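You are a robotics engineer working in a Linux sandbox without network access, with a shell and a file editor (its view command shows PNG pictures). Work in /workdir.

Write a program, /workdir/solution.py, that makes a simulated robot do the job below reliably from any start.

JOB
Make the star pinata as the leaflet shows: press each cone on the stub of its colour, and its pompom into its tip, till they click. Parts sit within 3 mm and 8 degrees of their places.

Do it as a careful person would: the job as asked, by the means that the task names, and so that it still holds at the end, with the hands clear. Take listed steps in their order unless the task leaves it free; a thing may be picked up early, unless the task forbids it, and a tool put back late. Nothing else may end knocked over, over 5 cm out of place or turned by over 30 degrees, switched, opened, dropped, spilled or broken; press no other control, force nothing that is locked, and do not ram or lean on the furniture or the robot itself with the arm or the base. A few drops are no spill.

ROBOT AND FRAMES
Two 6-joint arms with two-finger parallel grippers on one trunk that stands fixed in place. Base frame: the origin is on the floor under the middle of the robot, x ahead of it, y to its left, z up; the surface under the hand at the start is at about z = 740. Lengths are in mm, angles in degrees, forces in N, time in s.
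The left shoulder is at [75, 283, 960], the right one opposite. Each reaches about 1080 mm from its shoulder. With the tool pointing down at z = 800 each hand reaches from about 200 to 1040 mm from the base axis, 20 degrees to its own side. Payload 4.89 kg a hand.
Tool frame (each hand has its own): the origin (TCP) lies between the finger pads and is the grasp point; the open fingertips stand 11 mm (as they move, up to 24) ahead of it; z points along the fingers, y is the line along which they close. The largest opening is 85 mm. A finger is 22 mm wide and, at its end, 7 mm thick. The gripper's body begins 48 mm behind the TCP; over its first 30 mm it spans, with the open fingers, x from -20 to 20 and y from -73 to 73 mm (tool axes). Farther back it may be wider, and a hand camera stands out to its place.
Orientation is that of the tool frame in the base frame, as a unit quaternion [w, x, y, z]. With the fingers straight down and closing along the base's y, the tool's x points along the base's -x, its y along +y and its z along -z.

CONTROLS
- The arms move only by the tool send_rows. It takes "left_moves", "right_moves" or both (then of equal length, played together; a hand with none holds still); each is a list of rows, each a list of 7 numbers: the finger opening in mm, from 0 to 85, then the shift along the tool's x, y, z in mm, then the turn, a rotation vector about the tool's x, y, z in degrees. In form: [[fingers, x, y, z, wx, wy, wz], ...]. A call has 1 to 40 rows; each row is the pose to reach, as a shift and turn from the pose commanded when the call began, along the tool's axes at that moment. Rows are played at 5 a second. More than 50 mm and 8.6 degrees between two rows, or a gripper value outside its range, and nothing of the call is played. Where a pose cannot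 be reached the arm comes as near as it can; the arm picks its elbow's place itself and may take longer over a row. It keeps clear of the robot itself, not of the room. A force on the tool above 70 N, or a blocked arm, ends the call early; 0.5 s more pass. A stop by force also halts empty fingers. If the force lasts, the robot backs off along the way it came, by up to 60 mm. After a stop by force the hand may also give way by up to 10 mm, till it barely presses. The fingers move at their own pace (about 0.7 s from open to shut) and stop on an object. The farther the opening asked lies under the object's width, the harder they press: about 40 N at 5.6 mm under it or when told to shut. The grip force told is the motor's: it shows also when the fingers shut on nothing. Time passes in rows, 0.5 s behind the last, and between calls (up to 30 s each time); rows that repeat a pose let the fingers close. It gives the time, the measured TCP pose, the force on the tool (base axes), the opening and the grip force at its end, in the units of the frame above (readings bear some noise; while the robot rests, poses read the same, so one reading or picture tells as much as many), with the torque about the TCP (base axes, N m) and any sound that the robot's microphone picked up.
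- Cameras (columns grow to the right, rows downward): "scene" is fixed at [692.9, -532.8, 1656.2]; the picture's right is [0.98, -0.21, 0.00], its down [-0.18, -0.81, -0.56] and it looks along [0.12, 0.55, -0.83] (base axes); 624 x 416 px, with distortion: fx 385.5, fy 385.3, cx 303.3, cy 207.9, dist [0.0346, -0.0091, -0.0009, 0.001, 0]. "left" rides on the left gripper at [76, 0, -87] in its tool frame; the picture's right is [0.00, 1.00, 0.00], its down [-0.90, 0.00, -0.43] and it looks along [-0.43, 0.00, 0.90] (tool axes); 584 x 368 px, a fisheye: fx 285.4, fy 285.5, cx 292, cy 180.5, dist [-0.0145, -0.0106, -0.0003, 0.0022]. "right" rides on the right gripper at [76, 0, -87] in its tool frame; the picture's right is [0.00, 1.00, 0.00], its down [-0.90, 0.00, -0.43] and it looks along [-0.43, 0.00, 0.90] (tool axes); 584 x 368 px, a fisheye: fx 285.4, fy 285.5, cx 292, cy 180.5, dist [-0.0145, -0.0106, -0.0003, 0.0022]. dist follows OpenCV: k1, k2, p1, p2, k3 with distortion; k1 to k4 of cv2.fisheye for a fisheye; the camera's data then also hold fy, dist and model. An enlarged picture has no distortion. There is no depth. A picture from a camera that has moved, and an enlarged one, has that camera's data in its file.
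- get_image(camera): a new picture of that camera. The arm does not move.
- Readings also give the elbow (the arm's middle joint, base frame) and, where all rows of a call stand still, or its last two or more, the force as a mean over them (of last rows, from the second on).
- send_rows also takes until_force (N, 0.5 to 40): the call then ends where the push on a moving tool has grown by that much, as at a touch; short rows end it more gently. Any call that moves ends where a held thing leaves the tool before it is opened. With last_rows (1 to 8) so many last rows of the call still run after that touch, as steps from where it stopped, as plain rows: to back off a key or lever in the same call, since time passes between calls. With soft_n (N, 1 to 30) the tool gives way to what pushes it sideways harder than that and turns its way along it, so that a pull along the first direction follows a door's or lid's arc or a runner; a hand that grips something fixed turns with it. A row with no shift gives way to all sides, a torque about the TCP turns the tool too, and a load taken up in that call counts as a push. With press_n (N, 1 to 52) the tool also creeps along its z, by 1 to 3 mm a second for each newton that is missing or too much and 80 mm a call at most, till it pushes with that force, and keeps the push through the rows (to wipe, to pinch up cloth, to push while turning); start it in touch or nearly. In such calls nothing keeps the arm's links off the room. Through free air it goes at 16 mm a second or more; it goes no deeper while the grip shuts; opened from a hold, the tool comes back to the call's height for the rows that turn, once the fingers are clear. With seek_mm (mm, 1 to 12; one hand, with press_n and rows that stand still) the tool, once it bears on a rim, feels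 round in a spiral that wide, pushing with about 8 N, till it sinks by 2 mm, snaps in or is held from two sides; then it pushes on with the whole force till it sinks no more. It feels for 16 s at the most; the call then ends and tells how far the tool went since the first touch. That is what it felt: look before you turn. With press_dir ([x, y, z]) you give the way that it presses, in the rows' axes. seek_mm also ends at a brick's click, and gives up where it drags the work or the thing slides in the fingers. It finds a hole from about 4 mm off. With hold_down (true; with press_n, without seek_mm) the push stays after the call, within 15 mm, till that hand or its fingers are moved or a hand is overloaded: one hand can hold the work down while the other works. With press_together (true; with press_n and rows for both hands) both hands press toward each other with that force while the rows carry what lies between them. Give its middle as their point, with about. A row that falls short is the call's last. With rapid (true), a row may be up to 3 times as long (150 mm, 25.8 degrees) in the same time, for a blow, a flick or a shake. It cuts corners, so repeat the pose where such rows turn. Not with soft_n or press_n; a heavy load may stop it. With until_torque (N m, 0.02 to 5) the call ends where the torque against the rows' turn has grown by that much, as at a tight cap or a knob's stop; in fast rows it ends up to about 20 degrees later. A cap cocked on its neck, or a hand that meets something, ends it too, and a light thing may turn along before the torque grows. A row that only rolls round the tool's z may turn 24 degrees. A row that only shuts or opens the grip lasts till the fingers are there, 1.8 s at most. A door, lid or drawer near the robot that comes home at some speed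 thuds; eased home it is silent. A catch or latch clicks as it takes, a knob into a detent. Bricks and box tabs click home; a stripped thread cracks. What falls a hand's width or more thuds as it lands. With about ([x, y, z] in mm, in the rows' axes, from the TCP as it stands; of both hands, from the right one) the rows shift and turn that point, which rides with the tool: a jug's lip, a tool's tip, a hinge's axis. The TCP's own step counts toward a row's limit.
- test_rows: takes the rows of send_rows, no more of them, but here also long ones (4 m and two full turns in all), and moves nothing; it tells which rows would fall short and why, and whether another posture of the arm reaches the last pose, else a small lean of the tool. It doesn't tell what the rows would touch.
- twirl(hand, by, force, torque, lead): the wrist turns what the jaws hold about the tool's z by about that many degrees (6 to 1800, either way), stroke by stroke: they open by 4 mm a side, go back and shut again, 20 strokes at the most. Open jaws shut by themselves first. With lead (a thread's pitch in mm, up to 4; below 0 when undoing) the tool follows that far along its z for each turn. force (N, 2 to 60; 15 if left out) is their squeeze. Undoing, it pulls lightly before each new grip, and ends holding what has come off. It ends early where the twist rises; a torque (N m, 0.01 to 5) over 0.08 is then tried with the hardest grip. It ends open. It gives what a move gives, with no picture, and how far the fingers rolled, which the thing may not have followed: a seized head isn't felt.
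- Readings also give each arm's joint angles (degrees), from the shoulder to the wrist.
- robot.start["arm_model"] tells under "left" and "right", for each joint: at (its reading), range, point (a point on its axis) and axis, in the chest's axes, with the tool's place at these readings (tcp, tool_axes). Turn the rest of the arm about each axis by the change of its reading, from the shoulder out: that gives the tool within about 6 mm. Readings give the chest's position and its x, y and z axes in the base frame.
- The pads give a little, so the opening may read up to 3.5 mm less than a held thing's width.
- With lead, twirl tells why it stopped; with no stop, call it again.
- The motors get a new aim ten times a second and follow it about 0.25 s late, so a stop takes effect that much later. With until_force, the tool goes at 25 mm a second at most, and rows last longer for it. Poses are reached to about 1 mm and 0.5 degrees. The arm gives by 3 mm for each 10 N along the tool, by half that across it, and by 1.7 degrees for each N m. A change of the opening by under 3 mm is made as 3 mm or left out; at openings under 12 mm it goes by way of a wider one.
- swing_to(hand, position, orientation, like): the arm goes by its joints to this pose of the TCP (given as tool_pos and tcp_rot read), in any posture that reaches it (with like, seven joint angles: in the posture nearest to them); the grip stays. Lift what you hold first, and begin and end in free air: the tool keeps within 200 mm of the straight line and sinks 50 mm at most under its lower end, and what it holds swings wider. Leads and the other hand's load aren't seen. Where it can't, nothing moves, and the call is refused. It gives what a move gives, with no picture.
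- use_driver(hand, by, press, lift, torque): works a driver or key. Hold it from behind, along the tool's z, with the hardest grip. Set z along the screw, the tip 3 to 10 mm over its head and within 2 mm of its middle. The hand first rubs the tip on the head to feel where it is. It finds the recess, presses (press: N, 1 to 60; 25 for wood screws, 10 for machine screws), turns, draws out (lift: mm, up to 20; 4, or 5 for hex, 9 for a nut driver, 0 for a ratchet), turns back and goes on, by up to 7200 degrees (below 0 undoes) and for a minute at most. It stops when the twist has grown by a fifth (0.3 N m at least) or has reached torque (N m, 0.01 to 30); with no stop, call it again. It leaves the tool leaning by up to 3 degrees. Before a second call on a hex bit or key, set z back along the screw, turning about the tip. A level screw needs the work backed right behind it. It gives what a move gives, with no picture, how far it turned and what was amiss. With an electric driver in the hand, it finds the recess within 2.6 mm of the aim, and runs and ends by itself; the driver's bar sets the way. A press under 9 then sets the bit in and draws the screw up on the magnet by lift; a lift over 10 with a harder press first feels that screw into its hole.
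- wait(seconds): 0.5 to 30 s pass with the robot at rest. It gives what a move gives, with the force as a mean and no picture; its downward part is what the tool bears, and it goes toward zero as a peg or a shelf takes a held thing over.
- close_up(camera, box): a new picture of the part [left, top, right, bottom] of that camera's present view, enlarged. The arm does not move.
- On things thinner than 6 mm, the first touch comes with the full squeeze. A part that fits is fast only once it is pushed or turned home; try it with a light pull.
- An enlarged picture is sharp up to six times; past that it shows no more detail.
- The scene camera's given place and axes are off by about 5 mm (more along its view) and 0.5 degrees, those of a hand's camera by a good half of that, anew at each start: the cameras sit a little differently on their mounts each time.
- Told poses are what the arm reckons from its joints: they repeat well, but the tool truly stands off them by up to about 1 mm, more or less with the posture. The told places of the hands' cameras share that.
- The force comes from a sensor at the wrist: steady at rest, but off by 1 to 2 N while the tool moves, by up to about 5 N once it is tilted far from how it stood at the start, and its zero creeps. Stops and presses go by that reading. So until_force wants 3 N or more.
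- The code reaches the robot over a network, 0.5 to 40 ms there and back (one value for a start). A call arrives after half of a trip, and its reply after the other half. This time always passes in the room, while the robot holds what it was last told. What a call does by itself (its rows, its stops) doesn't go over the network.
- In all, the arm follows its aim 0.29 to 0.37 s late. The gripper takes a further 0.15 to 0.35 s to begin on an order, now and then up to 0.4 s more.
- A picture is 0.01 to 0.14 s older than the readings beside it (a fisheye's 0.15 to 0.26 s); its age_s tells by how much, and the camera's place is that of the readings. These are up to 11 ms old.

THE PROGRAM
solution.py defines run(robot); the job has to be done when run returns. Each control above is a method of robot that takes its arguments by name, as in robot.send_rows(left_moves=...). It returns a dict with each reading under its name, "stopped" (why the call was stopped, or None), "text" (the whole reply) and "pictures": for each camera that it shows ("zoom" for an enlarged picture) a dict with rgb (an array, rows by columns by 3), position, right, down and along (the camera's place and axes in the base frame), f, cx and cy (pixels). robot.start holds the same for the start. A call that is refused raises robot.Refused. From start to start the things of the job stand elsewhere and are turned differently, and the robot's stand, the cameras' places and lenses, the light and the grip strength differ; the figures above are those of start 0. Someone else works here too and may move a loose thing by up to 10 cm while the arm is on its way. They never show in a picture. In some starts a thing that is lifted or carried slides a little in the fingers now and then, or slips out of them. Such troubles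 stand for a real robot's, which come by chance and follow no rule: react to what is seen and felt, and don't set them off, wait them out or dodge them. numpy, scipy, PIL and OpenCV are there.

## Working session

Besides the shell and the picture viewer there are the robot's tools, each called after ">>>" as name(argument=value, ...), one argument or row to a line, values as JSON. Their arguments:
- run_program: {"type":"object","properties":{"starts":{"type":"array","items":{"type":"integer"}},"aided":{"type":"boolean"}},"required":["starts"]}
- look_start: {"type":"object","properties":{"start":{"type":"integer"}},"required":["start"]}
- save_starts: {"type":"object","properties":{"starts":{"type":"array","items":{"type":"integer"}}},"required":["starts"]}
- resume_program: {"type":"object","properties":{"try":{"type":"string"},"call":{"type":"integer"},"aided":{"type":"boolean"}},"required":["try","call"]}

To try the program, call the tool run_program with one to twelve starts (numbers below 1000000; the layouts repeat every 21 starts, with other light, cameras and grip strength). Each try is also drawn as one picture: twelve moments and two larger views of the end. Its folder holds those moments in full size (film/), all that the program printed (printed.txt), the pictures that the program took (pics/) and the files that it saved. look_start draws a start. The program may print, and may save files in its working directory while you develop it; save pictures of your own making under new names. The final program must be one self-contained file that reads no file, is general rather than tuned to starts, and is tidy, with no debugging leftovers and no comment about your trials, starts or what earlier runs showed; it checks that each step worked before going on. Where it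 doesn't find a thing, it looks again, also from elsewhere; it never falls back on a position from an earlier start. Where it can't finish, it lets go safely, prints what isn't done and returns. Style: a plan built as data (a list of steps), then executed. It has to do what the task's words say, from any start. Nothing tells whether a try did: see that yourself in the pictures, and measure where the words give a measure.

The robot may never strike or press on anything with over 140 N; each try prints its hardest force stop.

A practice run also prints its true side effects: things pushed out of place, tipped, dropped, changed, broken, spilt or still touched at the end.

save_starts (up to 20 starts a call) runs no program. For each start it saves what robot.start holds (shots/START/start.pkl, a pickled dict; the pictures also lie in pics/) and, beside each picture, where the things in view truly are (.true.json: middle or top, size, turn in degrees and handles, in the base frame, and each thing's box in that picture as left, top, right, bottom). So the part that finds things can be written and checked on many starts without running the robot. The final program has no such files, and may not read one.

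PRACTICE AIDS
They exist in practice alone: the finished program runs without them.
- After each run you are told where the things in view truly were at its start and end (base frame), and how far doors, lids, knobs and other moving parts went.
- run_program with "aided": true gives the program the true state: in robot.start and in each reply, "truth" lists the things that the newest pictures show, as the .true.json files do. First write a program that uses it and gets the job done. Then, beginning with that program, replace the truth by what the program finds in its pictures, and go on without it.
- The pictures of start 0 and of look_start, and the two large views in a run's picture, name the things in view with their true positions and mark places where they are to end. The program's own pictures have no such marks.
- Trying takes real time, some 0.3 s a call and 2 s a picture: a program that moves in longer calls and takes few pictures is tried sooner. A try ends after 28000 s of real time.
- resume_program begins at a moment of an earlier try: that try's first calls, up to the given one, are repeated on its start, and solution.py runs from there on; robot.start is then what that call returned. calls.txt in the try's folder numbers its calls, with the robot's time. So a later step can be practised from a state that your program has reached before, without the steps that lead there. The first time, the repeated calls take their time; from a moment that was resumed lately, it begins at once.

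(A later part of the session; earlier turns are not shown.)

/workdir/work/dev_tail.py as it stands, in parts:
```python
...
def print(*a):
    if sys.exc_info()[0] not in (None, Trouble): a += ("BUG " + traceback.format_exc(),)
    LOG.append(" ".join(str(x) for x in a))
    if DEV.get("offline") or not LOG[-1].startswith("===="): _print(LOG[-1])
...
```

```bash
cd /workdir; sed -n 1,420p src/60_work.py
```

```text
# ------------------------------------------------------------------ the work

def name_of(part):
    return f"the {part[1]} {part[0]}"


def middle_of(part, pose):
    return pose.p + pose.z * CONE[-1][0] / 2 * (part[0] == "cone")


def misfit(pose, seat, along=0.0):
    """How far a point on a part's axis lies beside its seat's axis, how far out the part is, and its lean."""
    return (norm(seat.inverse().apply(pose.p + along * pose.z)[:2]), float((pose.p - seat.p) @ seat.z), angle(pose.z, seat.z))


class Maker:
    """Carries out the plan's steps. A step raises Trouble unless it is seen or felt to have worked."""

    def __init__(self, robot):
        self.rig, self.world = Rig(robot), World()
        self.hands = list(self.rig.hands.values())
        self.overview = []  # the pictures of the last survey
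        self.holder, self.spot = None, None  # the hand that holds the pot, the pot's place for the work
        self.sights = []  # the directions from which the present joint has been watched

    # -------------------------------------------------------------- moving about

    def go(self, hand, goal, opening=None, settle=1, margin=15.0):
        """Takes a clear way to the goal; tells whether there was one."""
        route = find_route(self.world, hand, goal, hand.gap if opening is None else opening, margin)
        if route:
            hand.opening, hand.way_back = hand.opening if opening is None else opening, route[-2::-1] + [hand.pose]
            if not hand.move(*route, settle=settle):
                self.check_load(hand)
                raise Trouble(f"the {hand.side} hand was stopped on its way")
        return bool(route)

    def get_to(self, hand, goal, opening=None, settle=1):
        """Like go, but if need be the other hand makes way, or this one goes round by its place of rest."""
        other = self.rig.other(hand)
        for aside in [None] + [each for each in (other, hand) if each is not self.holder and not each.load]:
            if aside and not any(self.go(aside, rest_pose(aside), settle=0, margin=margin) for margin in (15.0, 6.0)):
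                continue
            if self.go(hand, goal, opening, settle):
                return True
        return self.go(hand, goal, opening, settle, margin=6.0)

    def travel(self, hand, goal, opening=None, settle=1):
        if not self.get_to(hand, goal, opening, settle):
            raise Trouble(f"the {hand.side} hand finds no clear way")

    def park(self, hand):
        """Takes the hand out of the way, unless it is."""
        self.let_go(hand)
        if hand.pose.p[1] * hand.arm.side < 330 or hand.pose.p[2] < 1050:
            self.travel(hand, rest_pose(hand), settle=0)

    def view_from(self, hand, target, wishes, reserved=(), **options):
        """Goes to the best place for a look at the target, off the other hand's reserved poses; tells whether it did."""
        for room in (18.0, 8.0) if reserved else (0.0,):
            places = viewpoints(hand, target, wishes, self.world.solids(hands=[self.rig.other(hand)]), **options)
            places = (pose for pose in places if hand.keeps_off(pose, reserved, room))
            if any(self.go(hand, pose, VIEWING, settle=2) for pose in itertools.islice(places, 6)):
                return True
        return False

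    # -------------------------------------------------------------- looking

    def survey(self):
        """Finds everything on the table, from further places too as long as something is missing."""
        self.overview = []
        for places in SURVEYS:
            for hand in self.hands:
                self.park(self.rig.other(hand))
                for x, y in places:
                    pose = Pose(np.array([x, y * hand.arm.side, 1150.0]), frame(heading(0, -86), heading(180)))
                    if self.go(hand, within_reach(hand.arm, pose), 85.0, settle=2):
                        self.overview.append(hand.look())
            if self.notice() and len(self.world.loose) + len(self.world.fitted) == len(PARTS):
                return
        if not self.notice():
            raise Trouble("the pot is not in sight")

    def notice(self):
        """Reads the survey's pictures; tells whether they show the pot."""
        world = self.world
        pot = find_pot(self.overview, world.fitted)
        if pot is None:
            return False
        world.pot = pot
        world.leaflet = world.leaflet or find_leaflet([view.without(world.covers()) for view in self.overview])
        world.table = find_table(self.overview) if world.table is None else world.table
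        views = [view.without(world.covers()) for view in self.overview]
        world.loose = {}
        for colour in COLOURS:
            rest = views
            for kind in [kind for kind in SEAT if (kind, colour) not in world.fitted]:
                score, pose = find_part(rest, kind, colour)
                if score > (0.5 if kind == "cone" else 0.4):
                    world.loose[kind, colour] = pose
                    rest = [view.without([pose.apply(1.15 * OUTLINE[kind])]) for view in views]  # one patch is not two parts
        for kind in BOARDS:
            places = [pose.p for part, pose in world.loose.items() if part[0] == kind]
            near = world.boards[kind].p if kind in world.boards else np.median(places, axis=0) if places else None
            board = None if near is None else find_board(views, kind, near)
            if board:
                world.boards[kind] = board
        return world.table is not None

    def calibrate(self):
        """Learns how the hand cameras sit on their mounts, from views of the pot."""
        world, views = self.world, []
        for hand in self.hands:
            self.park(self.rig.other(hand))
            side, home = hand.arm.side, azimuth_of(hand.arm.base - world.pot.p)
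            for aside, rise, distance, roll in CALIBRATION:
                wishes = [(farther / 50 + abs(higher) / 10 + 2 * (1 - share), heading(home + side * aside * share, rise + higher),
                           distance + farther) for farther in (0, 50, 110, 180) for higher in (0, 12, -10) for share in (1, 0.5)]
                if self.view_from(hand, world.pot.p, wishes, rolls=(side * roll,)):
                    views.append(hand.look(world.pot.p + 12 * UP, 88))
        pot, errors = fit_cameras(views, world.pot)
        sides, scores = [view.side for view in views], [pot_likeness(view, pot, []) for view in views]
        if any(sides.count(hand.side) < 3 for hand in self.hands) or min(scores) < 0.8 or np.mean(scores) < 0.9:
            raise Trouble("the views of the pot do not agree")
        for hand in self.hands:
            hand.mount_error = errors[hand.side]
        for view in self.overview:
            view.correct(errors[view.side])
        self.notice()
        world.pot = pot

    def locate_pot(self, hand):
        """Finds the pot anew from where the hand is."""
        world = self.world
        score, pot = refit_pot(hand.look(world.pot.p + 15 * UP, 135 if world.fitted else 95), world.pot, world.fitted)
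        if score < 0.75:
            view = hand.look()
            found = find_pot([view], world.fitted)
            if found and pot_likeness(view, found, world.fitted) > max(score, 0.6):
                pot = found
            elif score < 0.6:
                raise Trouble("the pot is not where it was")
        world.pot = pot

    def locate(self, part, views):
        """Finds a loose part and its neighbours in close views; gives the views that agree on it."""
        world = self.world
        score, pose = find_part(views, *part, prior=world.loose[part])
        if len(views) > 1 and (score < 0.5 or any((likeness([view], rough_pieces(*part), pose) or 1) < 0.45 for view in views)):
            return self.locate(part, views[-1:])
        if score < 0.5:
            return []
        world.loose[part] = pose
        for other, before in list(world.loose.items()):
            if other != part and norm(before.p - pose.p) < 260:
                score, now = find_part(views, *other, prior=before)
                if score > 0.6 and norm(now.p - before.p) < 140:
                    world.loose[other] = now
            now = world.loose[other]
            if other[0] == "pompom" and norm(now.p - pose.p) < 60:
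                unhidden = [view.without(world.ledges(now.p)) for view in views]
                world.loose[other] = resting_pompom(unhidden, other[1], now.p, world.ground(now.p))
        return views

    def joint_views(self, hand):
        """A picture by this hand and one by the other of the held part at its joint."""
        part, load = hand.load
        target = (self.world.joint(part) + middle_of(part, hand.pose.times(load))) / 2
        return [each.look(target, 80 if part[0] == "cone" else 45) for each in (hand, self.rig.other(hand))]

    def measure(self, hand):
        """Finds the held part and the pot anew; tells whether both were seen."""
        world, (part, load) = self.world, hand.load
        poses = find_held(self.joint_views(hand), part, hand.pose.times(load), hand.pose, upright(world.pot), world.fitted)
        if poses:
            hand.load, world.pot = (part, load_pose(hand.pose, poses[0])), poses[1]
        return bool(poses)

    def way_left(self, hand):
        """How far the held part, which has been slid on, still is from its seat."""
        world, (part, load) = self.world, hand.load
        views, pose = self.joint_views(hand), hand.pose.times(load)
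        pose, world.pot = fit_joint(views, part, pose, align(views, part, pose, upright(world.pot), world.fitted), world.fitted)
        beside, out, _ = misfit(pose, world.seat(part))
        return out if beside < 4 and (likeness(views, part_pieces(*part), pose) or 0) > 0.45 else math.inf

    # -------------------------------------------------------------- the pot

    def hold(self, hand, azimuth, lean):
        """Takes the pot by its top, with the camera and the hand's lean towards the azimuth."""
        world = self.world
        tool, width, way = pot_grip(world, azimuth, lean)
        if angle(hand.pose.z, tool.z) > 3:
            self.let_go(hand)
        if hand is self.holder:
            if angle(hand.pose.R[:, 0], tool.R[:, 0]) < 5:
                return
            self.holder = None
            hand.set_gap(width + 18)
            if not hand.move(tool, turn=20.0):
                raise Trouble("the hand was stopped at the pot")
        else:
            for _ in range(3):
                self.travel(hand, tool.shifted(way * UP), width + 18, settle=2)
                self.locate_pot(hand)
                tool = pot_grip(world, azimuth, lean)[0]
                if norm((tool.p - hand.pose.p)[:2]) < 8:
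                    break
            above = hand.pose
            if not hand.move(tool.shifted((way - 8) * UP), tool, step=5.0, until_force=7):
                hand.move(above)
                raise Trouble("the hand met something at the pot")
        hand.set_gap(width - SQUEEZE["cone"] - 0.7 if ("cone", TOP) in world.fitted else 0)
        self.holder = hand
        if not hand.firm_up() or abs(hand.gap - width) > 4.5:
            raise Trouble("the fingers did not shut on the pot")

    def let_go(self, hand):
        if hand is self.holder:
            _, width, way = pot_grip(self.world)
            hand.set_gap(width + 18)
            self.holder = None
            hand.move(hand.pose.shifted(way * UP), step=25.0, settle=0)

    def shift_pot(self, hand, place, turn):
        """Slides the pot to a place and turns it by so many degrees."""
        world, other = self.world, self.rig.other(hand)
        yaw = azimuth_of(world.pot.R[:, 0]) + turn
        self.let_go(other)
        swept = Solids()
        for share in np.linspace(0, 1, 13):
            swept.add_pot(slid(world.pot, np.r_[(place - world.pot.p)[:2], turn] * share), world.fitted)
        swept.balls += [np.r_[p, 125.0] for p in np.linspace(world.pot.p, place, 3) + 200 * UP]
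        if swept.clearance(other.balls(other.pose, other.gap)) < 15:
            self.park(other)
        hold = pot_hold(world, hand.arm, place, turn, hand.pose if hand is self.holder else None)
        if hold is None:
            raise Trouble("the pot is out of reach")
        self.hold(hand, *hold)
        turn += wrap(yaw - turn - azimuth_of(world.pot.R[:, 0]))
        grip, path = hand.pose.inverse().times(world.pot), pot_path(world.pot, place, turn, hand.pose)
        middle = len(path) // 2 if abs(turn) > 140 else 0  # a call's rows stay under half a turn
        done = hand.play(path[:middle]) and hand.play(path[middle:] + path[-1:] * 2)
        world.pot = upright(hand.pose.times(grip))
        if not done:
            raise Trouble("the pot would not move")
        self.locate_pot(hand)
        if norm((world.pot.p - place)[:2]) > 12:
            raise Trouble("the pot did not follow the hand")

    def station(self, kind):
        """Slides the pot to where both hands can work at it, clear of the parts of this kind."""
        world = self.world
        self.spot = choose_station(world, kind, self.hands)
        if self.spot is None:
            raise Trouble("there is no free place for the pot")
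        if norm((self.spot - world.pot.p)[:2]) > 15:
            # A pot that is pulled straight by its top tips over; one that turns meanwhile slides lightly.
            places = np.linspace(world.pot.p, self.spot, 1 + math.ceil(norm(self.spot - world.pot.p) / 40))[1:]
            sides = [pose.p[1] - world.pot.p[1] for part, pose in world.loose.items() if part[0] == kind]
            holds = {hand: pot_hold(world, hand.arm, places[0], 100.0) for hand in self.hands[::-1 if sum(sides) > 0 else 1]}
            hand = min(holds, key=lambda hand: holds[hand][1] if holds[hand] else math.inf)
            for place, turn in zip(places, itertools.cycle((100.0, -100.0))):
                self.shift_pot(hand, place, turn)

    def present(self, part, hand):
        """The other hand turns the part's joint towards this hand, and makes way."""
        world, helper = self.world, self.rig.other(hand)
        self.let_go(hand)
        if self.spot is None or norm((self.spot - world.pot.p)[:2]) > 25:
            self.station(part[0])
        if part[1] != TOP:
            yaw = hand.arm.side * SERVING + 60 * RING.index(part[1])
            for _ in range(4):  # the pot may lag behind the fingers
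                turn = wrap(yaw - azimuth_of(world.pot.R[:, 0]))
                if abs(turn) < 8:
                    break
                self.shift_pot(helper, world.pot.p, turn)
            else:
                raise Trouble("the pot does not turn with the hand")
        self.park(helper)

    # -------------------------------------------------------------- the parts

    def look_for(self, part, hand, views):
        """Adds a picture from where the hand is to the views of a loose part, and finds it in them."""
        world, pose = self.world, self.world.loose[part]
        close = hand.look(middle_of(part, pose), 85 if part[0] == "cone" else 50)
        views = self.locate(part, views[-2:] + [close.without(world.covers())])
        if not views:
            world.blind.append((pose.p, close.camera.p - pose.p))
            if not self.locate(part, [hand.look().without(world.covers())]):
                raise Trouble(f"{name_of(part)} is not where it was")
        return views

    def approach(self, part, hand, to_set):
        """Brings the hand before a loose part, looking till it is sure of it; gives the grasp, or None."""
        world, views, grasp = self.world, [], None
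        for _ in range(6):
            pose = world.loose[part]
            if grasp and not self.go(hand, grasp.tool.backed(APPROACH), grasp.opening, settle=2):
                world.failed.append(grasp.tool)
                grasp = None
            if not grasp:
                wishes = [(cost + world.blindness(pose.p, way), way, distance)
                          for cost, way, distance in finding_wishes(part[0], pose, hand.arm)
                          if all(angle(way, view.camera.p - pose.p) > 25 for view in views)]
                if not self.view_from(hand, middle_of(part, pose), wishes):
                    return None
            before, views = grasp, self.look_for(part, hand, views)
            grasp = choose_grasp(world, part, world.loose[part], hand, to_set, steady=bool(before)) if views else None
            if len(views) > 1:
                if grasp is None:
                    return None
                ready = grasp.tool.backed(APPROACH)
                if norm(ready.p - hand.pose.p) < 30 and norm(spin_of(ready.R.T @ hand.pose.R)) < 25:
                    self.travel(hand, ready, grasp.opening, settle=0)
                    return grasp
        raise Trouble(f"the views of {name_of(part)} do not agree")

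    def take(self, part, hand, grasp):
        """Goes in, shuts the fingers on the part and lifts it."""
        world, ready = self.world, hand.pose
        hand.move(grasp.tool, step=5.0, until_force=5)
        if norm(hand.pose.p - grasp.tool.p) < 2.5:
            load = load_pose(hand.pose, world.loose[part])
            width = pinched_width(part[0], load)
            hand.set_gap(width - SQUEEZE[part[0]])
            if hand.firm_up() and abs(hand.gap - width) < 4.5:
                hand.load = (part, load)
                del world.loose[part]
                hand.move(*lifting_path(world, hand), step=14.0, settle=0)
                return self.check_load(hand)
            hand.set_gap(max(grasp.opening, hand.gap + 6))
        world.failed.append(grasp.tool)
        hand.move(ready, step=15.0)
        raise Trouble(f"the fingers did not get round {name_of(part)}")

    def check_load(self, hand):
        """Makes sure that a hand with a load still has it."""
        if hand.load and not hand.firm_up():
            part, hand.load = hand.load[0], None
            raise Trouble(f"{name_of(part)} slipped out of the fingers")

    def release(self, hand):
        """Lets go of the load and backs off; gives the pose at which it was left."""
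        pose, hand.load = hand.pose.times(hand.load[1]), None
        hand.set_gap(hand.gap + RELEASE + 1)
        hand.move(hand.pose.backed(APPROACH), step=14.0, settle=0)
        return pose

    def put_down(self, hand, worker):
        """Lays the held part on a free spot where the worker can take it well."""
        world, part = self.world, hand.load[0]
        for tool in itertools.islice(landing_poses(world, hand, worker), 6):
            if self.go(hand, tool.shifted(25 * UP)):
                self.check_load(hand)
                hand.move(tool.shifted(-5 * UP), step=3.0, settle=0, until_force=4)
                world.loose[part] = self.release(hand)
                return
        raise Trouble(f"there is no place to put {name_of(part)} down")

    def fetch(self, part, hand):
        """Takes the part so that it can be set on; one that lies badly is first laid elsewhere."""
        for _ in range(4):
            grasp = self.approach(part, hand, to_set=True)
            if grasp:
                self.take(part, hand, grasp)
                if grasp.direct:
                    return
                self.put_down(hand, hand)
            else:
                self.free(part, hand)
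                self.present(part, hand)
        raise Trouble(f"{name_of(part)} can't be taken well")

    def free(self, part, worker):
        """Gets a part that the worker can't take into the open, or else one of its neighbours out of the way."""
        world, helper = self.world, self.rig.other(worker)

        def apart(other):
            return norm(middle_of(other, world.loose[other]) - middle_of(part, world.loose[part]))

        near = [other for other in sorted(world.loose, key=apart) if apart(other) < 130]
        for other, hand in itertools.product(near[:4], (worker, helper)):
            if choose_grasp(world, other, world.loose[other], hand):
                self.park(self.rig.other(hand))
                grasp = self.approach(other, hand, to_set=False)
                if grasp:
                    self.take(other, hand, grasp)
                    return self.put_down(hand, worker)
        self.spot = None
        raise Trouble(f"{name_of(part)} is out of the fingers' reach")

    def watch(self, hand, seated):
        """Takes the other hand to a new sight of the held part's joint, clear of this hand's ways; gives its place."""
        helper, joint = self.rig.other(hand), self.world.joint(hand.load[0])
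        if not self.view_from(helper, joint, watching_wishes(self.world, hand, self.sights), [seated, seated.backed(APPROACH)]):
            raise Trouble("there is no place to watch from")
        self.sights.append(helper.pose.times(helper.mount).p - joint)
        return helper.pose.p

    def line_up(self, part, hand):
        """Brings the held part before its joint, correcting by both cameras; gives the tool's pose for its seat."""
        world, helper, kind = self.world, self.rig.other(hand), part[0]
        lead, near, tolerance = (0.0, STANDOFF, 3.0) if kind == "cone" else (-PEG_END, 5.0, 1.0)
        aligned, lookout = False, None
        for looks in range(8):
            setting = setting_pose(world, part, hand.load[1], hand, hand.gap, 0.0 if looks else 1.0, hand.pose if looks else None)
            if setting is None:
                raise Trouble(f"{name_of(part)} lies badly in the fingers")
            seated = setting[1]
            goal = seated.shifted(world.seat(part).z * (OVERLAP[kind] + (near if looks else STANDOFF)))
            if aligned and norm(spin_of(goal.R.T @ hand.pose.R)) < 8:
                hand.move(goal, step=4.0, turn=3.0)
                return seated
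            if not helper.keeps_off(helper.pose, [goal, seated]):
                self.park(helper)
```

```bash
cd /workdir; sed -n 420,720p src/60_work.py
```

```text
                self.park(helper)
            self.travel(hand, goal, settle=2)
            self.check_load(hand)
            if looks in (0, 3, 5) or norm(helper.pose.p - lookout) > 5:
                lookout = self.watch(hand, seated)
            if not self.measure(hand):
                self.locate_pot(helper)
                lookout = self.watch(hand, seated)
                if not self.measure(hand):
                    raise Trouble(f"{name_of(part)} is not seen before its joint")
            beside, out, lean = misfit(hand.pose.times(hand.load[1]), world.seat(part), lead)
            aligned = beside < tolerance and lean < 4 and abs(out - OVERLAP[kind] - near) < 4
        raise Trouble(f"{name_of(part)} does not line up")

    def set_on(self, part, hand):
        """Slides the held part on, presses it till it clicks, and only then lets go of it."""
        self.sights = []
        for _ in range(3):
            seated = self.line_up(part, hand)
            before, clicks = hand.pose, self.rig.clicks
            hand.move(seated, step=2.5, until_force=5)
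            out = self.way_left(hand)
            if self.rig.clicks == clicks and out < 6:
                self.press(part, hand, out)
            if self.rig.clicks > clicks:
                self.world.fitted.append(part)
                self.release(hand)
                return
            hand.move(before, step=4.0)
        raise Trouble(f"{name_of(part)} does not click")

    def press(self, part, hand, out):
        """Pushes the held part, which is so far out, till it clicks; the other hand pushes on the far side of the pot."""
        rig, helper = self.rig, self.rig.other(hand)
        axis = self.world.seat(part).z
        ways = {hand: -axis}
        if part[1] != TOP:
            tool = backing_pose(self.world, part, helper, hand)
            if tool is None or not self.get_to(helper, tool.backed(8), 0.0, settle=0):
                return
            helper.move(tool.backed(-1), step=2.0, until_force=3)
            ways[helper] = tool.z
        clicks, start, rest = rig.clicks, hand.pose.p, {each: each.force for each in ways}

        def push_with(force, most):
            lacking = {each: force - (rest[each] - each.force) @ way for each, way in ways.items()}
            rig.nudge({each: way * min(lacking[each] * GIVE, most) for each, way in ways.items()})

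        for force in PUSHES:
            push_with(force, 3.5)
            if rig.clicks > clicks or (start - hand.pose.p) @ axis > out + 4:
                break
        push_with(0, 0)
        if helper in ways:
            helper.move(helper.pose.backed(CLEAR), step=20.0, settle=0)

    def check(self, part, hand):
        """Makes sure by eye that a part that has clicked sits at its place."""
        world, (kind, colour) = self.world, part
        for again in (False, True):
            middle = middle_of(part, world.seat(part))
            if again and not self.view_from(hand, middle, finding_wishes(kind, world.seat(part), hand.arm)):
                break
            view = hand.look(middle, 110 if kind == "cone" else 60)
            others = [each for each in world.fitted if each != part]
            pot = align([view], part, world.seat(part), upright(world.pot), others)
            pose, pot = fit_joint([view], part, pot.times(stub_pose(colour, SEAT[kind])), pot, others)
            seat = pot.times(stub_pose(colour, SEAT[kind]))
            aside = norm(cross(pose.p - seat.p, unit(view.camera.p - seat.p)))  # one picture tells little of depth
            seen = (likeness([view], part_pieces(*part), pose) or 0) > 0.55
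            if seen and aside < 3 and (kind == "pompom" or angle(pose.z, seat.z) < 8):
                world.pot = upright(pot)
                return
        if not seen:
            world.fitted.remove(part)
        raise Trouble(f"{name_of(part)} is not seen at its place")

    def fit(self, kind, colour):
        """Puts one part on and presses it till it clicks."""
        world, part = self.world, (kind, colour)
        if part not in world.fitted + list(world.loose):
            raise Trouble(f"{name_of(part)} is not in sight")
        hand = self.hands[bool(world.loose.get(part, world.pot).p[1] < world.pot.p[1])]
        if part not in world.fitted:
            self.present(part, hand)
            self.fetch(part, hand)
            self.set_on(part, hand)
        self.check(part, hand)

    def inspect(self):
        """Looks once more at the finished star."""
        world, missing = self.world, set(PARTS)
        for hand in self.hands:
            self.park(self.rig.other(hand))
            home = azimuth_of(hand.arm.base - world.pot.p)
            wishes = [(abs(rise - 62) / 20 + distance / 200, heading(home, rise), distance)
                      for rise in (62, 50) for distance in (400, 340)]
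            if self.view_from(hand, world.pot.p + 40 * UP, wishes, rolls=(0,)):
                self.locate_pot(hand)
                view = hand.look(world.pot.p + 40 * UP, 200)
                missing -= {part for part in PARTS if (likeness([view], part_pieces(*part), world.seat(part)) or 0) > 0.3}
        if missing:
            raise Trouble(" and ".join(map(name_of, sorted(missing))) + " can't be seen on the star")

    # -------------------------------------------------------------- after trouble

    def clear_hands(self):
        """Leaves both hands empty and out of the way."""
        for hand in self.hands:
            if hand.load and not hand.grips:
                hand.load = None
            if hand.load:
                self.park(self.rig.other(hand))
                self.put_down(hand, hand)
        for hand in sorted(self.hands, key=lambda hand: hand is self.holder):
            try:
                self.park(hand)
            except Trouble:  # with no clear way known, the hand feels its way back and up
                hand.move(hand.pose.backed(40), hand.pose.backed(40).shifted(40 * UP), step=5.0, until_force=6)
                self.park(hand)

    def recover(self):
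        self.clear_hands()
        self.survey()


def carry_out(maker, step):
    """Tries a step, after trouble again with a fresh look; tells whether it worked."""
    name, *arguments = step
    for attempt in range(ATTEMPTS):
        try:
            if attempt:
                maker.recover()
            getattr(maker, name)(*arguments)
            return True
        except Exception as trouble:  # whatever went wrong, the hands have yet to be cleared
            print(f"{' '.join(step)}: {trouble}")
    return False


def run(robot):
    maker = Maker(robot)
    left = list(itertools.dropwhile(lambda step: carry_out(maker, step), PLAN))
    try:
        maker.clear_hands()
    except Exception as trouble:
        print(f"The hands are not clear: {trouble}")
    print("Not done: " + ", ".join(" ".join(step) for step in left) if left else "The star pinata is finished.")
```

```bash
cd /workdir; ls runs/043_start119/pics/*.png | tail -130 | xargs -n1 basename | tr '\n' ' '; echo; tail -5 runs/043_start119/calls.txt; cat work/tile.py; cat work/t76.py
```

```text
586_zoom.png 587_zoom.png 589_zoom.png 590_zoom.png 592_zoom.png 593_zoom.png 601_zoom.png 603_zoom.png 605_zoom.png 607_zoom.png 609_zoom.png 611_zoom.png 614_zoom.png 616_zoom.png 620_zoom.png 622_zoom.png 624_zoom.png 626_zoom.png 628_zoom.png 630_zoom.png 637_zoom.png 638_zoom.png 641_zoom.png 642_zoom.png 644_zoom.png 645_zoom.png 648_zoom.png 649_zoom.png 651_zoom.png 652_zoom.png 655_zoom.png 656_zoom.png 660_zoom.png 661_zoom.png 663_zoom.png 664_zoom.png 674_zoom.png 676_zoom.png 678_zoom.png 680_zoom.png 682_zoom.png 684_zoom.png 687_zoom.png 689_zoom.png 692_zoom.png 694_zoom.png 696_zoom.png 698_zoom.png 700_zoom.png 703_zoom.png 710_zoom.png 711_zoom.png 713_zoom.png 714_zoom.png 716_zoom.png 717_zoom.png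 720_zoom.png 721_zoom.png 724_zoom.png 725_zoom.png 734_zoom.png 737_zoom.png 739_zoom.png 744_zoom.png 749_zoom.png 750_zoom.png 753_zoom.png 755_zoom.png 757_zoom.png 759_zoom.png 761_zoom.png 763_zoom.png 774_zoom.png 776_zoom.png 778_zoom.png 781_zoom.png 783_zoom.png 785_zoom.png 788_zoom.png 790_zoom.png 793_zoom.png 795_zoom.png 797_zoom.png 799_zoom.png 801_zoom.png 802_zoom.png 805_zoom.png 807_zoom.png 809_zoom.png 811_zoom.png 813_zoom.png 815_zoom.png 818_zoom.png 820_zoom.png 824_zoom.png 826_zoom.png 828_zoom.png 830_zoom.png 832_zoom.png 834_zoom.png 841_zoom.png 842_zoom.png 843_zoom.png 845_zoom.png 846_zoom.png 854_zoom.png 856_zoom.png 858_zoom.png 860_zoom.png 863_zoom.png 865_zoom.png 866_zoom.png 869_zoom.png 871_zoom.png 873_zoom.png 875_zoom.png 877_zoom.png 878_zoom.png 881_zoom.png 883_zoom.png 885_zoom.png 887_zoom.png 889_zoom.png 890_zoom.png 893_zoom.png 895_zoom.png 897_zoom.png 899_zoom.png 901_zoom.png 902_zoom.png 
840 1817.0 s close_up
841 1823.2 s send_rows
842 1823.2 s close_up
843 1823.4 s close_up
844 1827.0 s send_rows
import sys,cv2,numpy as np
# tile.py out cols height files...
out,cols,h=sys.argv[1],int(sys.argv[2]),int(sys.argv[3])
ims=[cv2.imread(f) for f in sys.argv[4:]]
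ims=[cv2.resize(i,(int(i.shape[1]*h/i.shape[0]),h),interpolation=cv2.INTER_CUBIC if h>i.shape[0] else cv2.INTER_AREA) for i in ims]
for i,f in zip(ims,sys.argv[4:]): cv2.putText(i,f.split('/')[-1][:-4],(4,14),0,0.45,(0,255,255),1)
w=max(i.shape[1] for i in ims)
ims=[cv2.copyMakeBorder(i,0,0,0,w-i.shape[1],0) for i in ims]
while len(ims)%cols: ims.append(np.zeros_like(ims[0]))
cv2.imwrite(out,np.vstack([np.hstack(ims[i:i+cols]) for i in range(0,len(ims),cols)]))
import sys; A=sys.argv[1:]; sys.argv=sys.argv[:1]
exec(open('/workdir/work/replay%s.py'%A[0].strip('-')).read())
MOUNT=Run('040_start630014').states[0]['hands']['left']['mount']
d='/workdir/runs/041_start101'
F=sorted(glob.glob(d+'/pics/*_zoom.png'),key=lambda f:int(os.path.basename(f).split('_')[0]))
def V(f,side='left',err=np.zeros(6),gap=80):
    if isinstance(f,int): f=d+'/pics/%03d_zoom.png'%f
    j=json.load(open(f[:-3]+'json')); v=View(dict(j,rgb=cv2.imread(f)[...,::-1]),side,err)
    v.hide(v.told.times(MOUNT.inverse()),finger_boxes(gap)+BODY_BOXES[:1]); return v
sv=[V(f,s) for f,s in zip(F[:4],('left','left','right','right'))]; W=World(); W.pot=find_pot(sv,[])
cv=[V(f,s) for f,s in zip(F[4:12],['left']*4+['right']*4)]; pot,err=fit_cameras(cv,W.pot); print(err)
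for v in sv: v.correct(err[v.side])
def show(t,s,p): print(t,'%.2f'%s,p and ((p.p+46*p.z).round(),'az %.0f tilt %.0f'%(azimuth_of(p.z),angle(p.z,UP))))
s,p=find_part([v.without(W.covers()) for v in sv],'cone','orange'); show('survey',s,p); P0=p
ims=[]
for ns in ([73],[73,76],[96],[96,99],[121],[121,124]):
    vs=[V(n,err=err['left'],gap=80 if n in(73,96,121) else 54) for n in ns]; s,p=find_part(vs,'cone','orange',prior=p if len(ns)>1 else P0); show(ns,s,p)
    print('   prior likeness',likeness(vs,part_pieces('cone','orange'),P0))
    for v in vs[-1:]:
        im=draw(v,[p.apply(OUTLINE['cone'])]); ims.append(im); im=im.copy(); im[v.mask['orange']>0]=(0,255,0); ims.append(im)
sheet(ims,4,size=380)
```

```bash
cd /workdir; P=runs/043_start119/pics; python work/tile.py work/t.png 6 220 $(for n in 674 676 678 680 682 684 687 689 692 694 696 698 700 703 710 711 713 714 716 717 720 721 724 725 734 737 739 744 749 750 ; do echo $P/${n}_zoom.png; done);  python work/tile.py work/t2.png 6 220 $(for n in 774 776 778 781 783 785 788 790 793 795 797 799 801 802 818 820 824 826 841 842 843 845 846 863 865 866 877 878 889 890 ; do echo $P/${n}_zoom.png; done)
```

```text
(no output)
```

View /workdir/work/t.png

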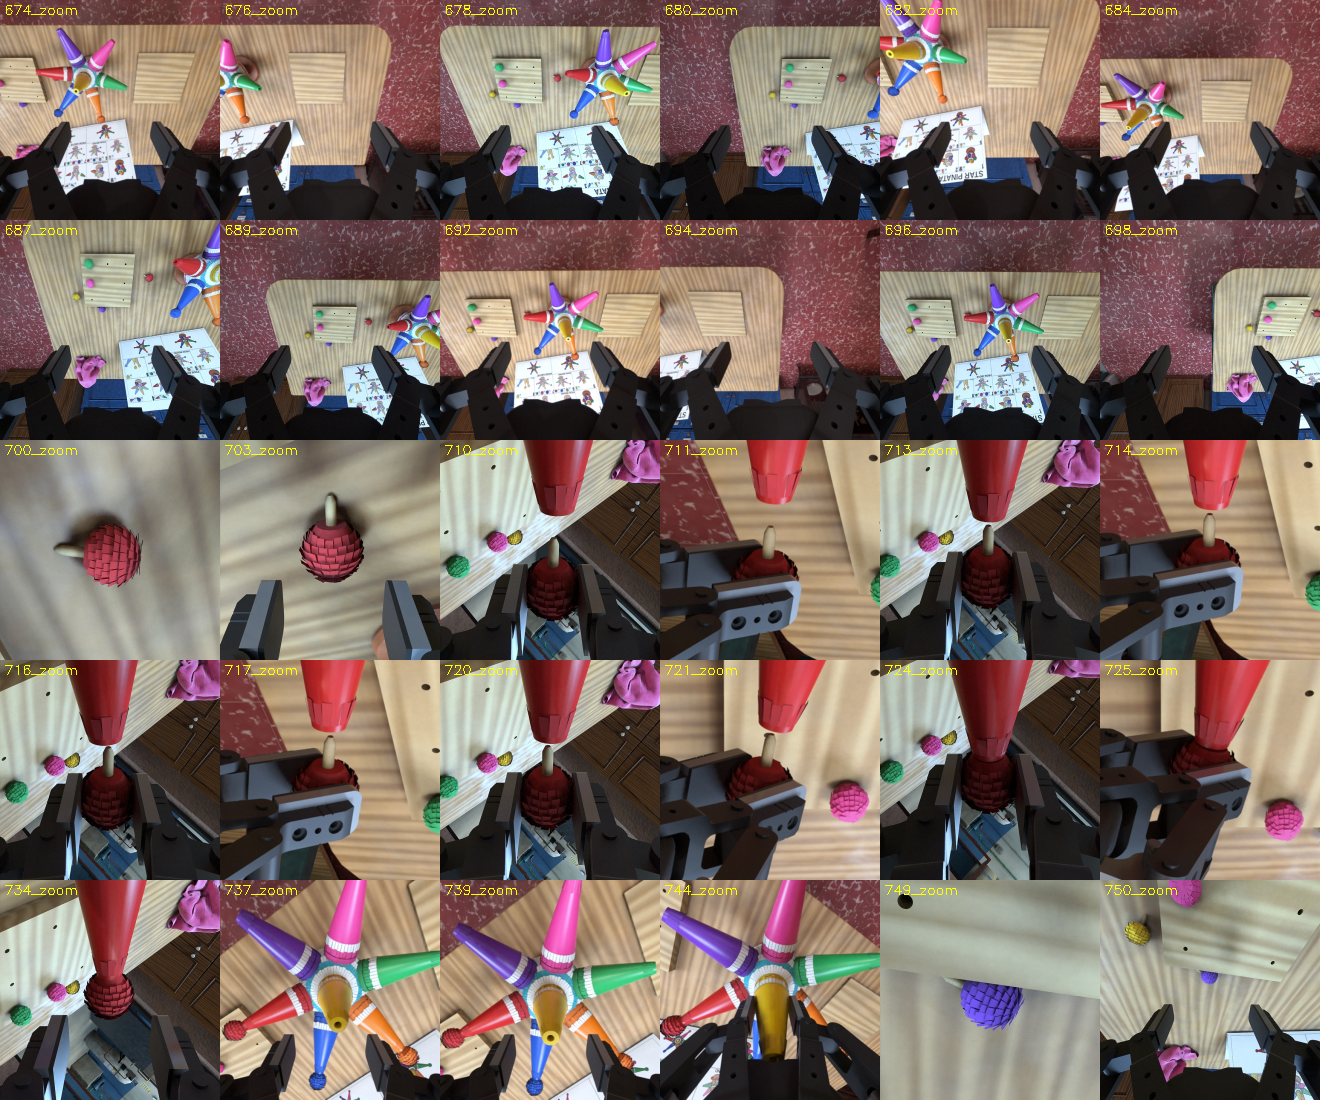

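View /workdir/work/t2.png

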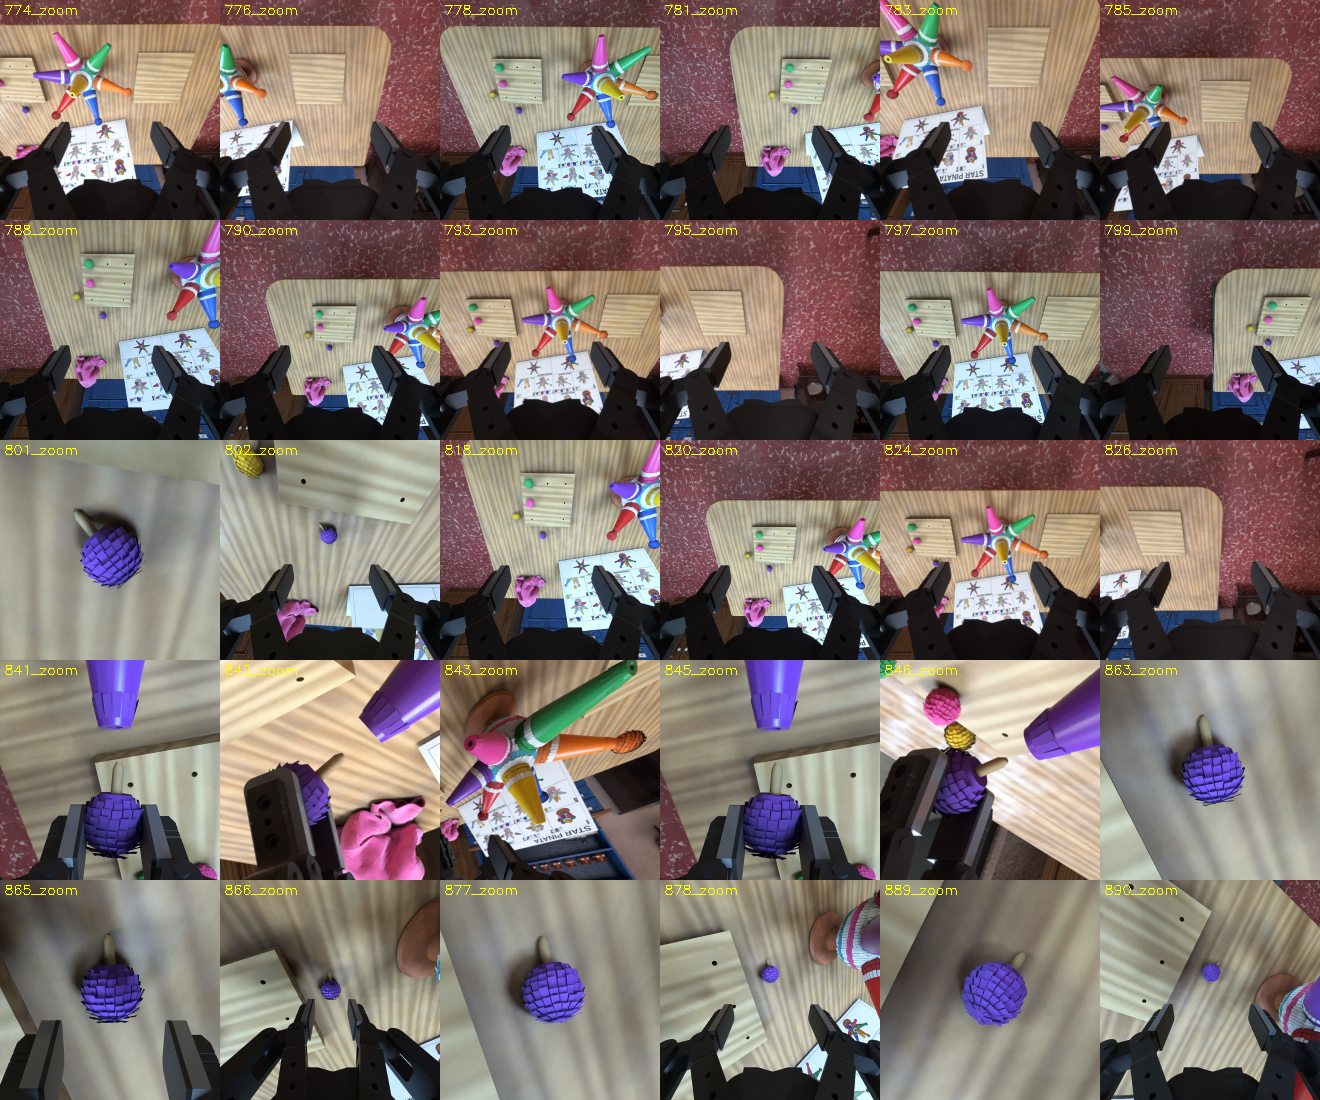

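```bash
cd /workdir; cat > work/t80.py <<'E'
import cv2,numpy as np,sys
P='runs/043_start119/pics/%03d_zoom.png'
for n in (749,801,841,842,863,865,877,889,778,788,734,703):
    im=cv2.imread(P%n)[...,::-1].astype(np.float32)/255
    h,s,v=cv2.split(cv2.cvtColor(cv2.GaussianBlur(im,(0,0),.8),cv2.COLOR_RGB2HSV))
    m=(h>200)&(h<300)&(s>.4)&(v>.1)
    print(n,im.shape,m.sum(),np.histogram(h[m],np.arange(200,301,5))[0])
E
python work/t80.py
```

```text
749 (584, 584, 3) 15773 [    0     0     0     0     0     0     0     0    67 10116  5549    41
     0     0     0     0     0     0     0     0]
801 (584, 584, 3) 19333 [   0    0    0    0    0    0    0    0  320 9221 7579 1069  417  173
  290  166   65   28    3    2]
841 (584, 584, 3) 44023 [    0    78   737    16    44   145   104   537  4135 13323 18391  4795
  1177   387   113    14     1     2     1    23]
842 (584, 584, 3) 34189 [   0    0    0    0    0    0    0    0    0    0  695 4191 8892 4229
 3747 2872 5083 2142 1702  636]
863 (584, 584, 3) 19559 [   0    0    0    0    0    0    0    5  709 7536 8860 1573  754   90
   23    9    0    0    0    0]
865 (584, 584, 3) 19911 [   0   16  365   54    1    0    0   40 1093 9795 4891 1603 1225  714
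   71   32    7    3    1    0]
877 (584, 584, 3) 20802 [    0     0     0     0     0     0     0     1   713 10354  8294  1023
   303    83    22     7     2     0     0     0]
889 (584, 584, 3) 22456 [    0     0     0     0     0     0     0     0   348 12708  8441   806
   134    18     1     0     0     0     0     0]
778 (584, 584, 3) 12253 [  79  157 1262 5074 1645  125   56   49   76  234  602 1031  187   87
   33   16   11   81  352 1096]
788 (584, 584, 3) 22554 [  134   220  1828 11582  3171   313    73    61   129   355   881  1410
   163    56    40     7    53   297   611  1170]
734 (584, 584, 3) 11236 [ 634 6390 3471   68   32   21   19    6    1    0    0    0    0    0
    0    0    0    2   66  526]
703 (584, 584, 3) 286 [  0  18 267   1   0   0   0   0   0   0   0   0   0   0   0   0   0   0
   0   0]
```

```bash
cd /workdir; cat runs/043_start119/pics/801_zoom.json; echo; ls runs | tr '\n' ' ' | cut -c1-4000; echo; cat src/20_space.py | sed -n 1,400p | grep -n "def look" -A32; cat work/replay.py
```

```text
{"position": [835.0, -296.1, 922.2], "right": [-0.157, 0.9876, -0.0034], "down": [0.7786, 0.1259, 0.6148], "along": [0.6076, 0.0938, -0.7887], "f": 1096.0, "cx": 304.8, "cy": 414.5, "age_s": 0.231}
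002_start1 003_start0 004_start4 005_start4 006_start4 007_start4 008_start4 009_start4 010_start4 011_start0 012_start0 013_start0 014_start0 015_start0 016_start0 017_start0 018_start0 019_start0 020_start0 021_start0 022_start0 023_start0 024_start0 025_start0 026_start0 027_start0 028_start0 029_start0 030_start1 030_start4 030_start7 031_start1 031_start10 031_start11 031_start12 031_start2 031_start3 031_start4 031_start5 031_start6 031_start7 031_start8 031_start9 032_start0 032_start1 032_start13 032_start14 032_start15 032_start16 032_start17 032_start18 032_start3 032_start4 032_start6 032_start7 033_start21 033_start23 033_start26 033_start28 033_start29 033_start30 033_start31 033_start32 033_start33 033_start35 033_start38 033_start40 034_start22 034_start24 034_start25 034_start27 034_start34 034_start36 034_start37 034_start39 034_start44 034_start47 034_start59 034_start61 035_start20 035_start42 035_start49 035_start50 035_start51 035_start52 035_start53 035_start54 035_start56 035_start68 035_start80 035_start82 036_start49 037_start43 037_start45 037_start46 037_start48 037_start49 037_start55 037_start57 037_start58 037_start60 037_start65 037_start68 037_start82 038_start41 038_start58 038_start63 038_start64 038_start66 038_start67 038_start69 038_start70 038_start71 038_start72 038_start73 038_start79 039_start105002 039_start210005 039_start21019 039_start315011 039_start420012 039_start42007 039_start525013 039_start630014 039_start63005 039_start735015 039_start840017 039_start945018 040_start21019 040_start420012 040_start630014 041_start100 041_start101 041_start102 041_start103 041_start104 041_start105 041_start106 041_start107 041_start108 041_start109 041_start110 041_start111 042_start101 043_start112 043_start113 043_start114 043_start115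 043_start116 043_start117 043_start118 043_start119 043_start120 043_start121 043_start122 043_start123 

313:    def look(self, target=None, half=None):
314-        """An enlarged picture of the ball about the target, or of the whole middle of the view."""
315-        height, width = self.lens["rgb"].shape[:2]
316-        if target is None:
317-            u, v, size = self.lens["cx"], height / 2, height / 2
318-        else:
319-            ray = self.pose.times(self.mount).inverse().apply(target)
320-            u, v = self.lens["f"] * math.radians(angle(ray, UP)) * unit(ray[:2]) + [self.lens["cx"], self.lens["cy"]]
321-            size = np.clip(self.lens["f"] * half / norm(ray), 30, height / 2)
322-        u, v = np.clip(u, size, width - size), np.clip(v, size, height - size)
323-        box = [int(u - size), int(v - size), int(u + size), int(v + size)]
324-        picture = self.rig.call("close_up", camera=self.side, box=box)["pictures"]["zoom"]
325-        view = View(picture, self.side, self.mount_error)
326-        for hand in self.rig.hands.values():
327-            view.hide(hand.pose, finger_boxes(hand.gap) + BODY_BOXES[:1 if hand is self else 4])
328-        return view
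329-
330-
331-class Rig:
332-    """The robot, its latest readings and what its microphone has picked up."""
333-
334-    def __init__(self, robot):
335-        self.robot, self.state, self.clicks = robot, dict(robot.start), 0
336-        self.hands = {side: Hand(self, side) for side in ("left", "right")}
337-
338-    def call(self, name, **arguments):
339-        try:
340-            reply = getattr(self.robot, name)(**arguments)
341-        except self.robot.Refused as refusal:
342-            raise Trouble(f"{name} was refused: {refusal}") from refusal
343-        self.state.update(reply)
344-        heard = " ".join(line for line in reply["text"].splitlines() if line.startswith("heard"))
345-        self.clicks += "snap" in heard or "click" in heard
exec(open('/workdir/work/lib.py').read())
import os
def unplain(x):
    if isinstance(x, tuple) and len(x) == 3 and isinstance(x[0], str) and x[0] == "__pose": return Pose(x[1], x[2])
    if isinstance(x, dict): return {k: unplain(v) for k, v in x.items()}
    if type(x) in (list, tuple): return type(x)(unplain(v) for v in x)
    return x
class Run:
    def __init__(s,name):
        s.dir=f'/workdir/runs/{name}'
        s.rep={n:(nm,a,r) for n,nm,a,r in pickle.load(open(s.dir+'/replies.pkl','rb'))}
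        s.pic=dict(zip([n for n in sorted(s.rep) if s.rep[n][0]=='close_up'][::-1],sorted(glob.glob(s.dir+'/pics/*_zoom.png'),key=lambda f:int(os.path.basename(f).split('_')[0]))[::-1]))
        s.states=[unplain(pickle.load(open(f,'rb'))) for f in sorted(glob.glob(s.dir+'/state_*.pkl'))]
        s.err={k:h['mount_error'] for k,h in s.states[-1]['hands'].items()}
        s.notes=unplain(pickle.load(open(s.dir+'/notes.pkl','rb'))) if os.path.exists(s.dir+'/notes.pkl') else []
    def hand(s,side,n):
        st=next((s.rep[k][2] for k in range(n,0,-1) if k in s.rep and side+'_tool_pos' in s.rep[k][2]),None) or s.states[0]['state']
        w,x,y,z=st[side+'_tcp_rot']
        return Pose(np.array(st[side+'_tool_pos']),Rotation.from_quat([x,y,z,w]).as_matrix()),st[side+'_finger_gap']
    def view(s,n,target=None):
        nm,a,r=s.rep[n]; side=a['camera']
        v=View(dict(r['pictures']['zoom'],rgb=cv2.imread(s.pic[n])[...,::-1]),side,s.err[side]); v.n=n
        for q in ('left','right'):
            pose,gap=s.hand(q,n); v.hide(pose,finger_boxes(gap)+BODY_BOXES[:1 if q==side else 4])
        return v
    def truth(s,n,name):
        for k in range(n,0,-1):
            for t in (s.rep[k][2].get('truth',[]) if k in s.rep else []):
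                if t['name']==name: return t
    def state(s,n): return [x for x in s.states if x['n']<n][-1]
def show_edges(v,pieces,reach=1.2):
    im=draw(v,[p.points for p in pieces if not p.seam])
    for i in range(len(pieces)):
        h=v.edges(pieces,i,reach)
        if h:
            for e in h[4]: cv2.circle(im,tuple(np.round(e).astype(int)),2,(0,0,255),-1)
    return im

def offline(R,n):
    """A Maker with the state of the step that holds call n and the hands as at call n."""
    snap=copy.deepcopy(R.state(n)); state=dict(snap['state'])
    for k in sorted(R.rep):
        if snap['n']<k<=n: state.update({q:v for q,v in R.rep[k][2].items() if q not in('pictures','truth','text')})
    for h in snap['hands'].values(): h['lens']['rgb']=np.zeros(h['lens']['rgb'],np.uint8)
    class P:
        start=dict(snap['state'],pictures={s:h['lens'] for s,h in snap['hands'].items()}); Refused=RuntimeError
    m=Maker(P()); vars(m.world).update(snap['world']); vars(m).update(snap['maker'])
    for side,h in snap['hands'].items(): vars(m.rig.hands[side]).update(h)
    m.rig.state.update(state)
    t=R.truth(n,'papered pinata pot')
    if t: m.world.pot=pot_pose(t['centre'][0],t['centre'][1],t['yaw']+120)
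    return m
```

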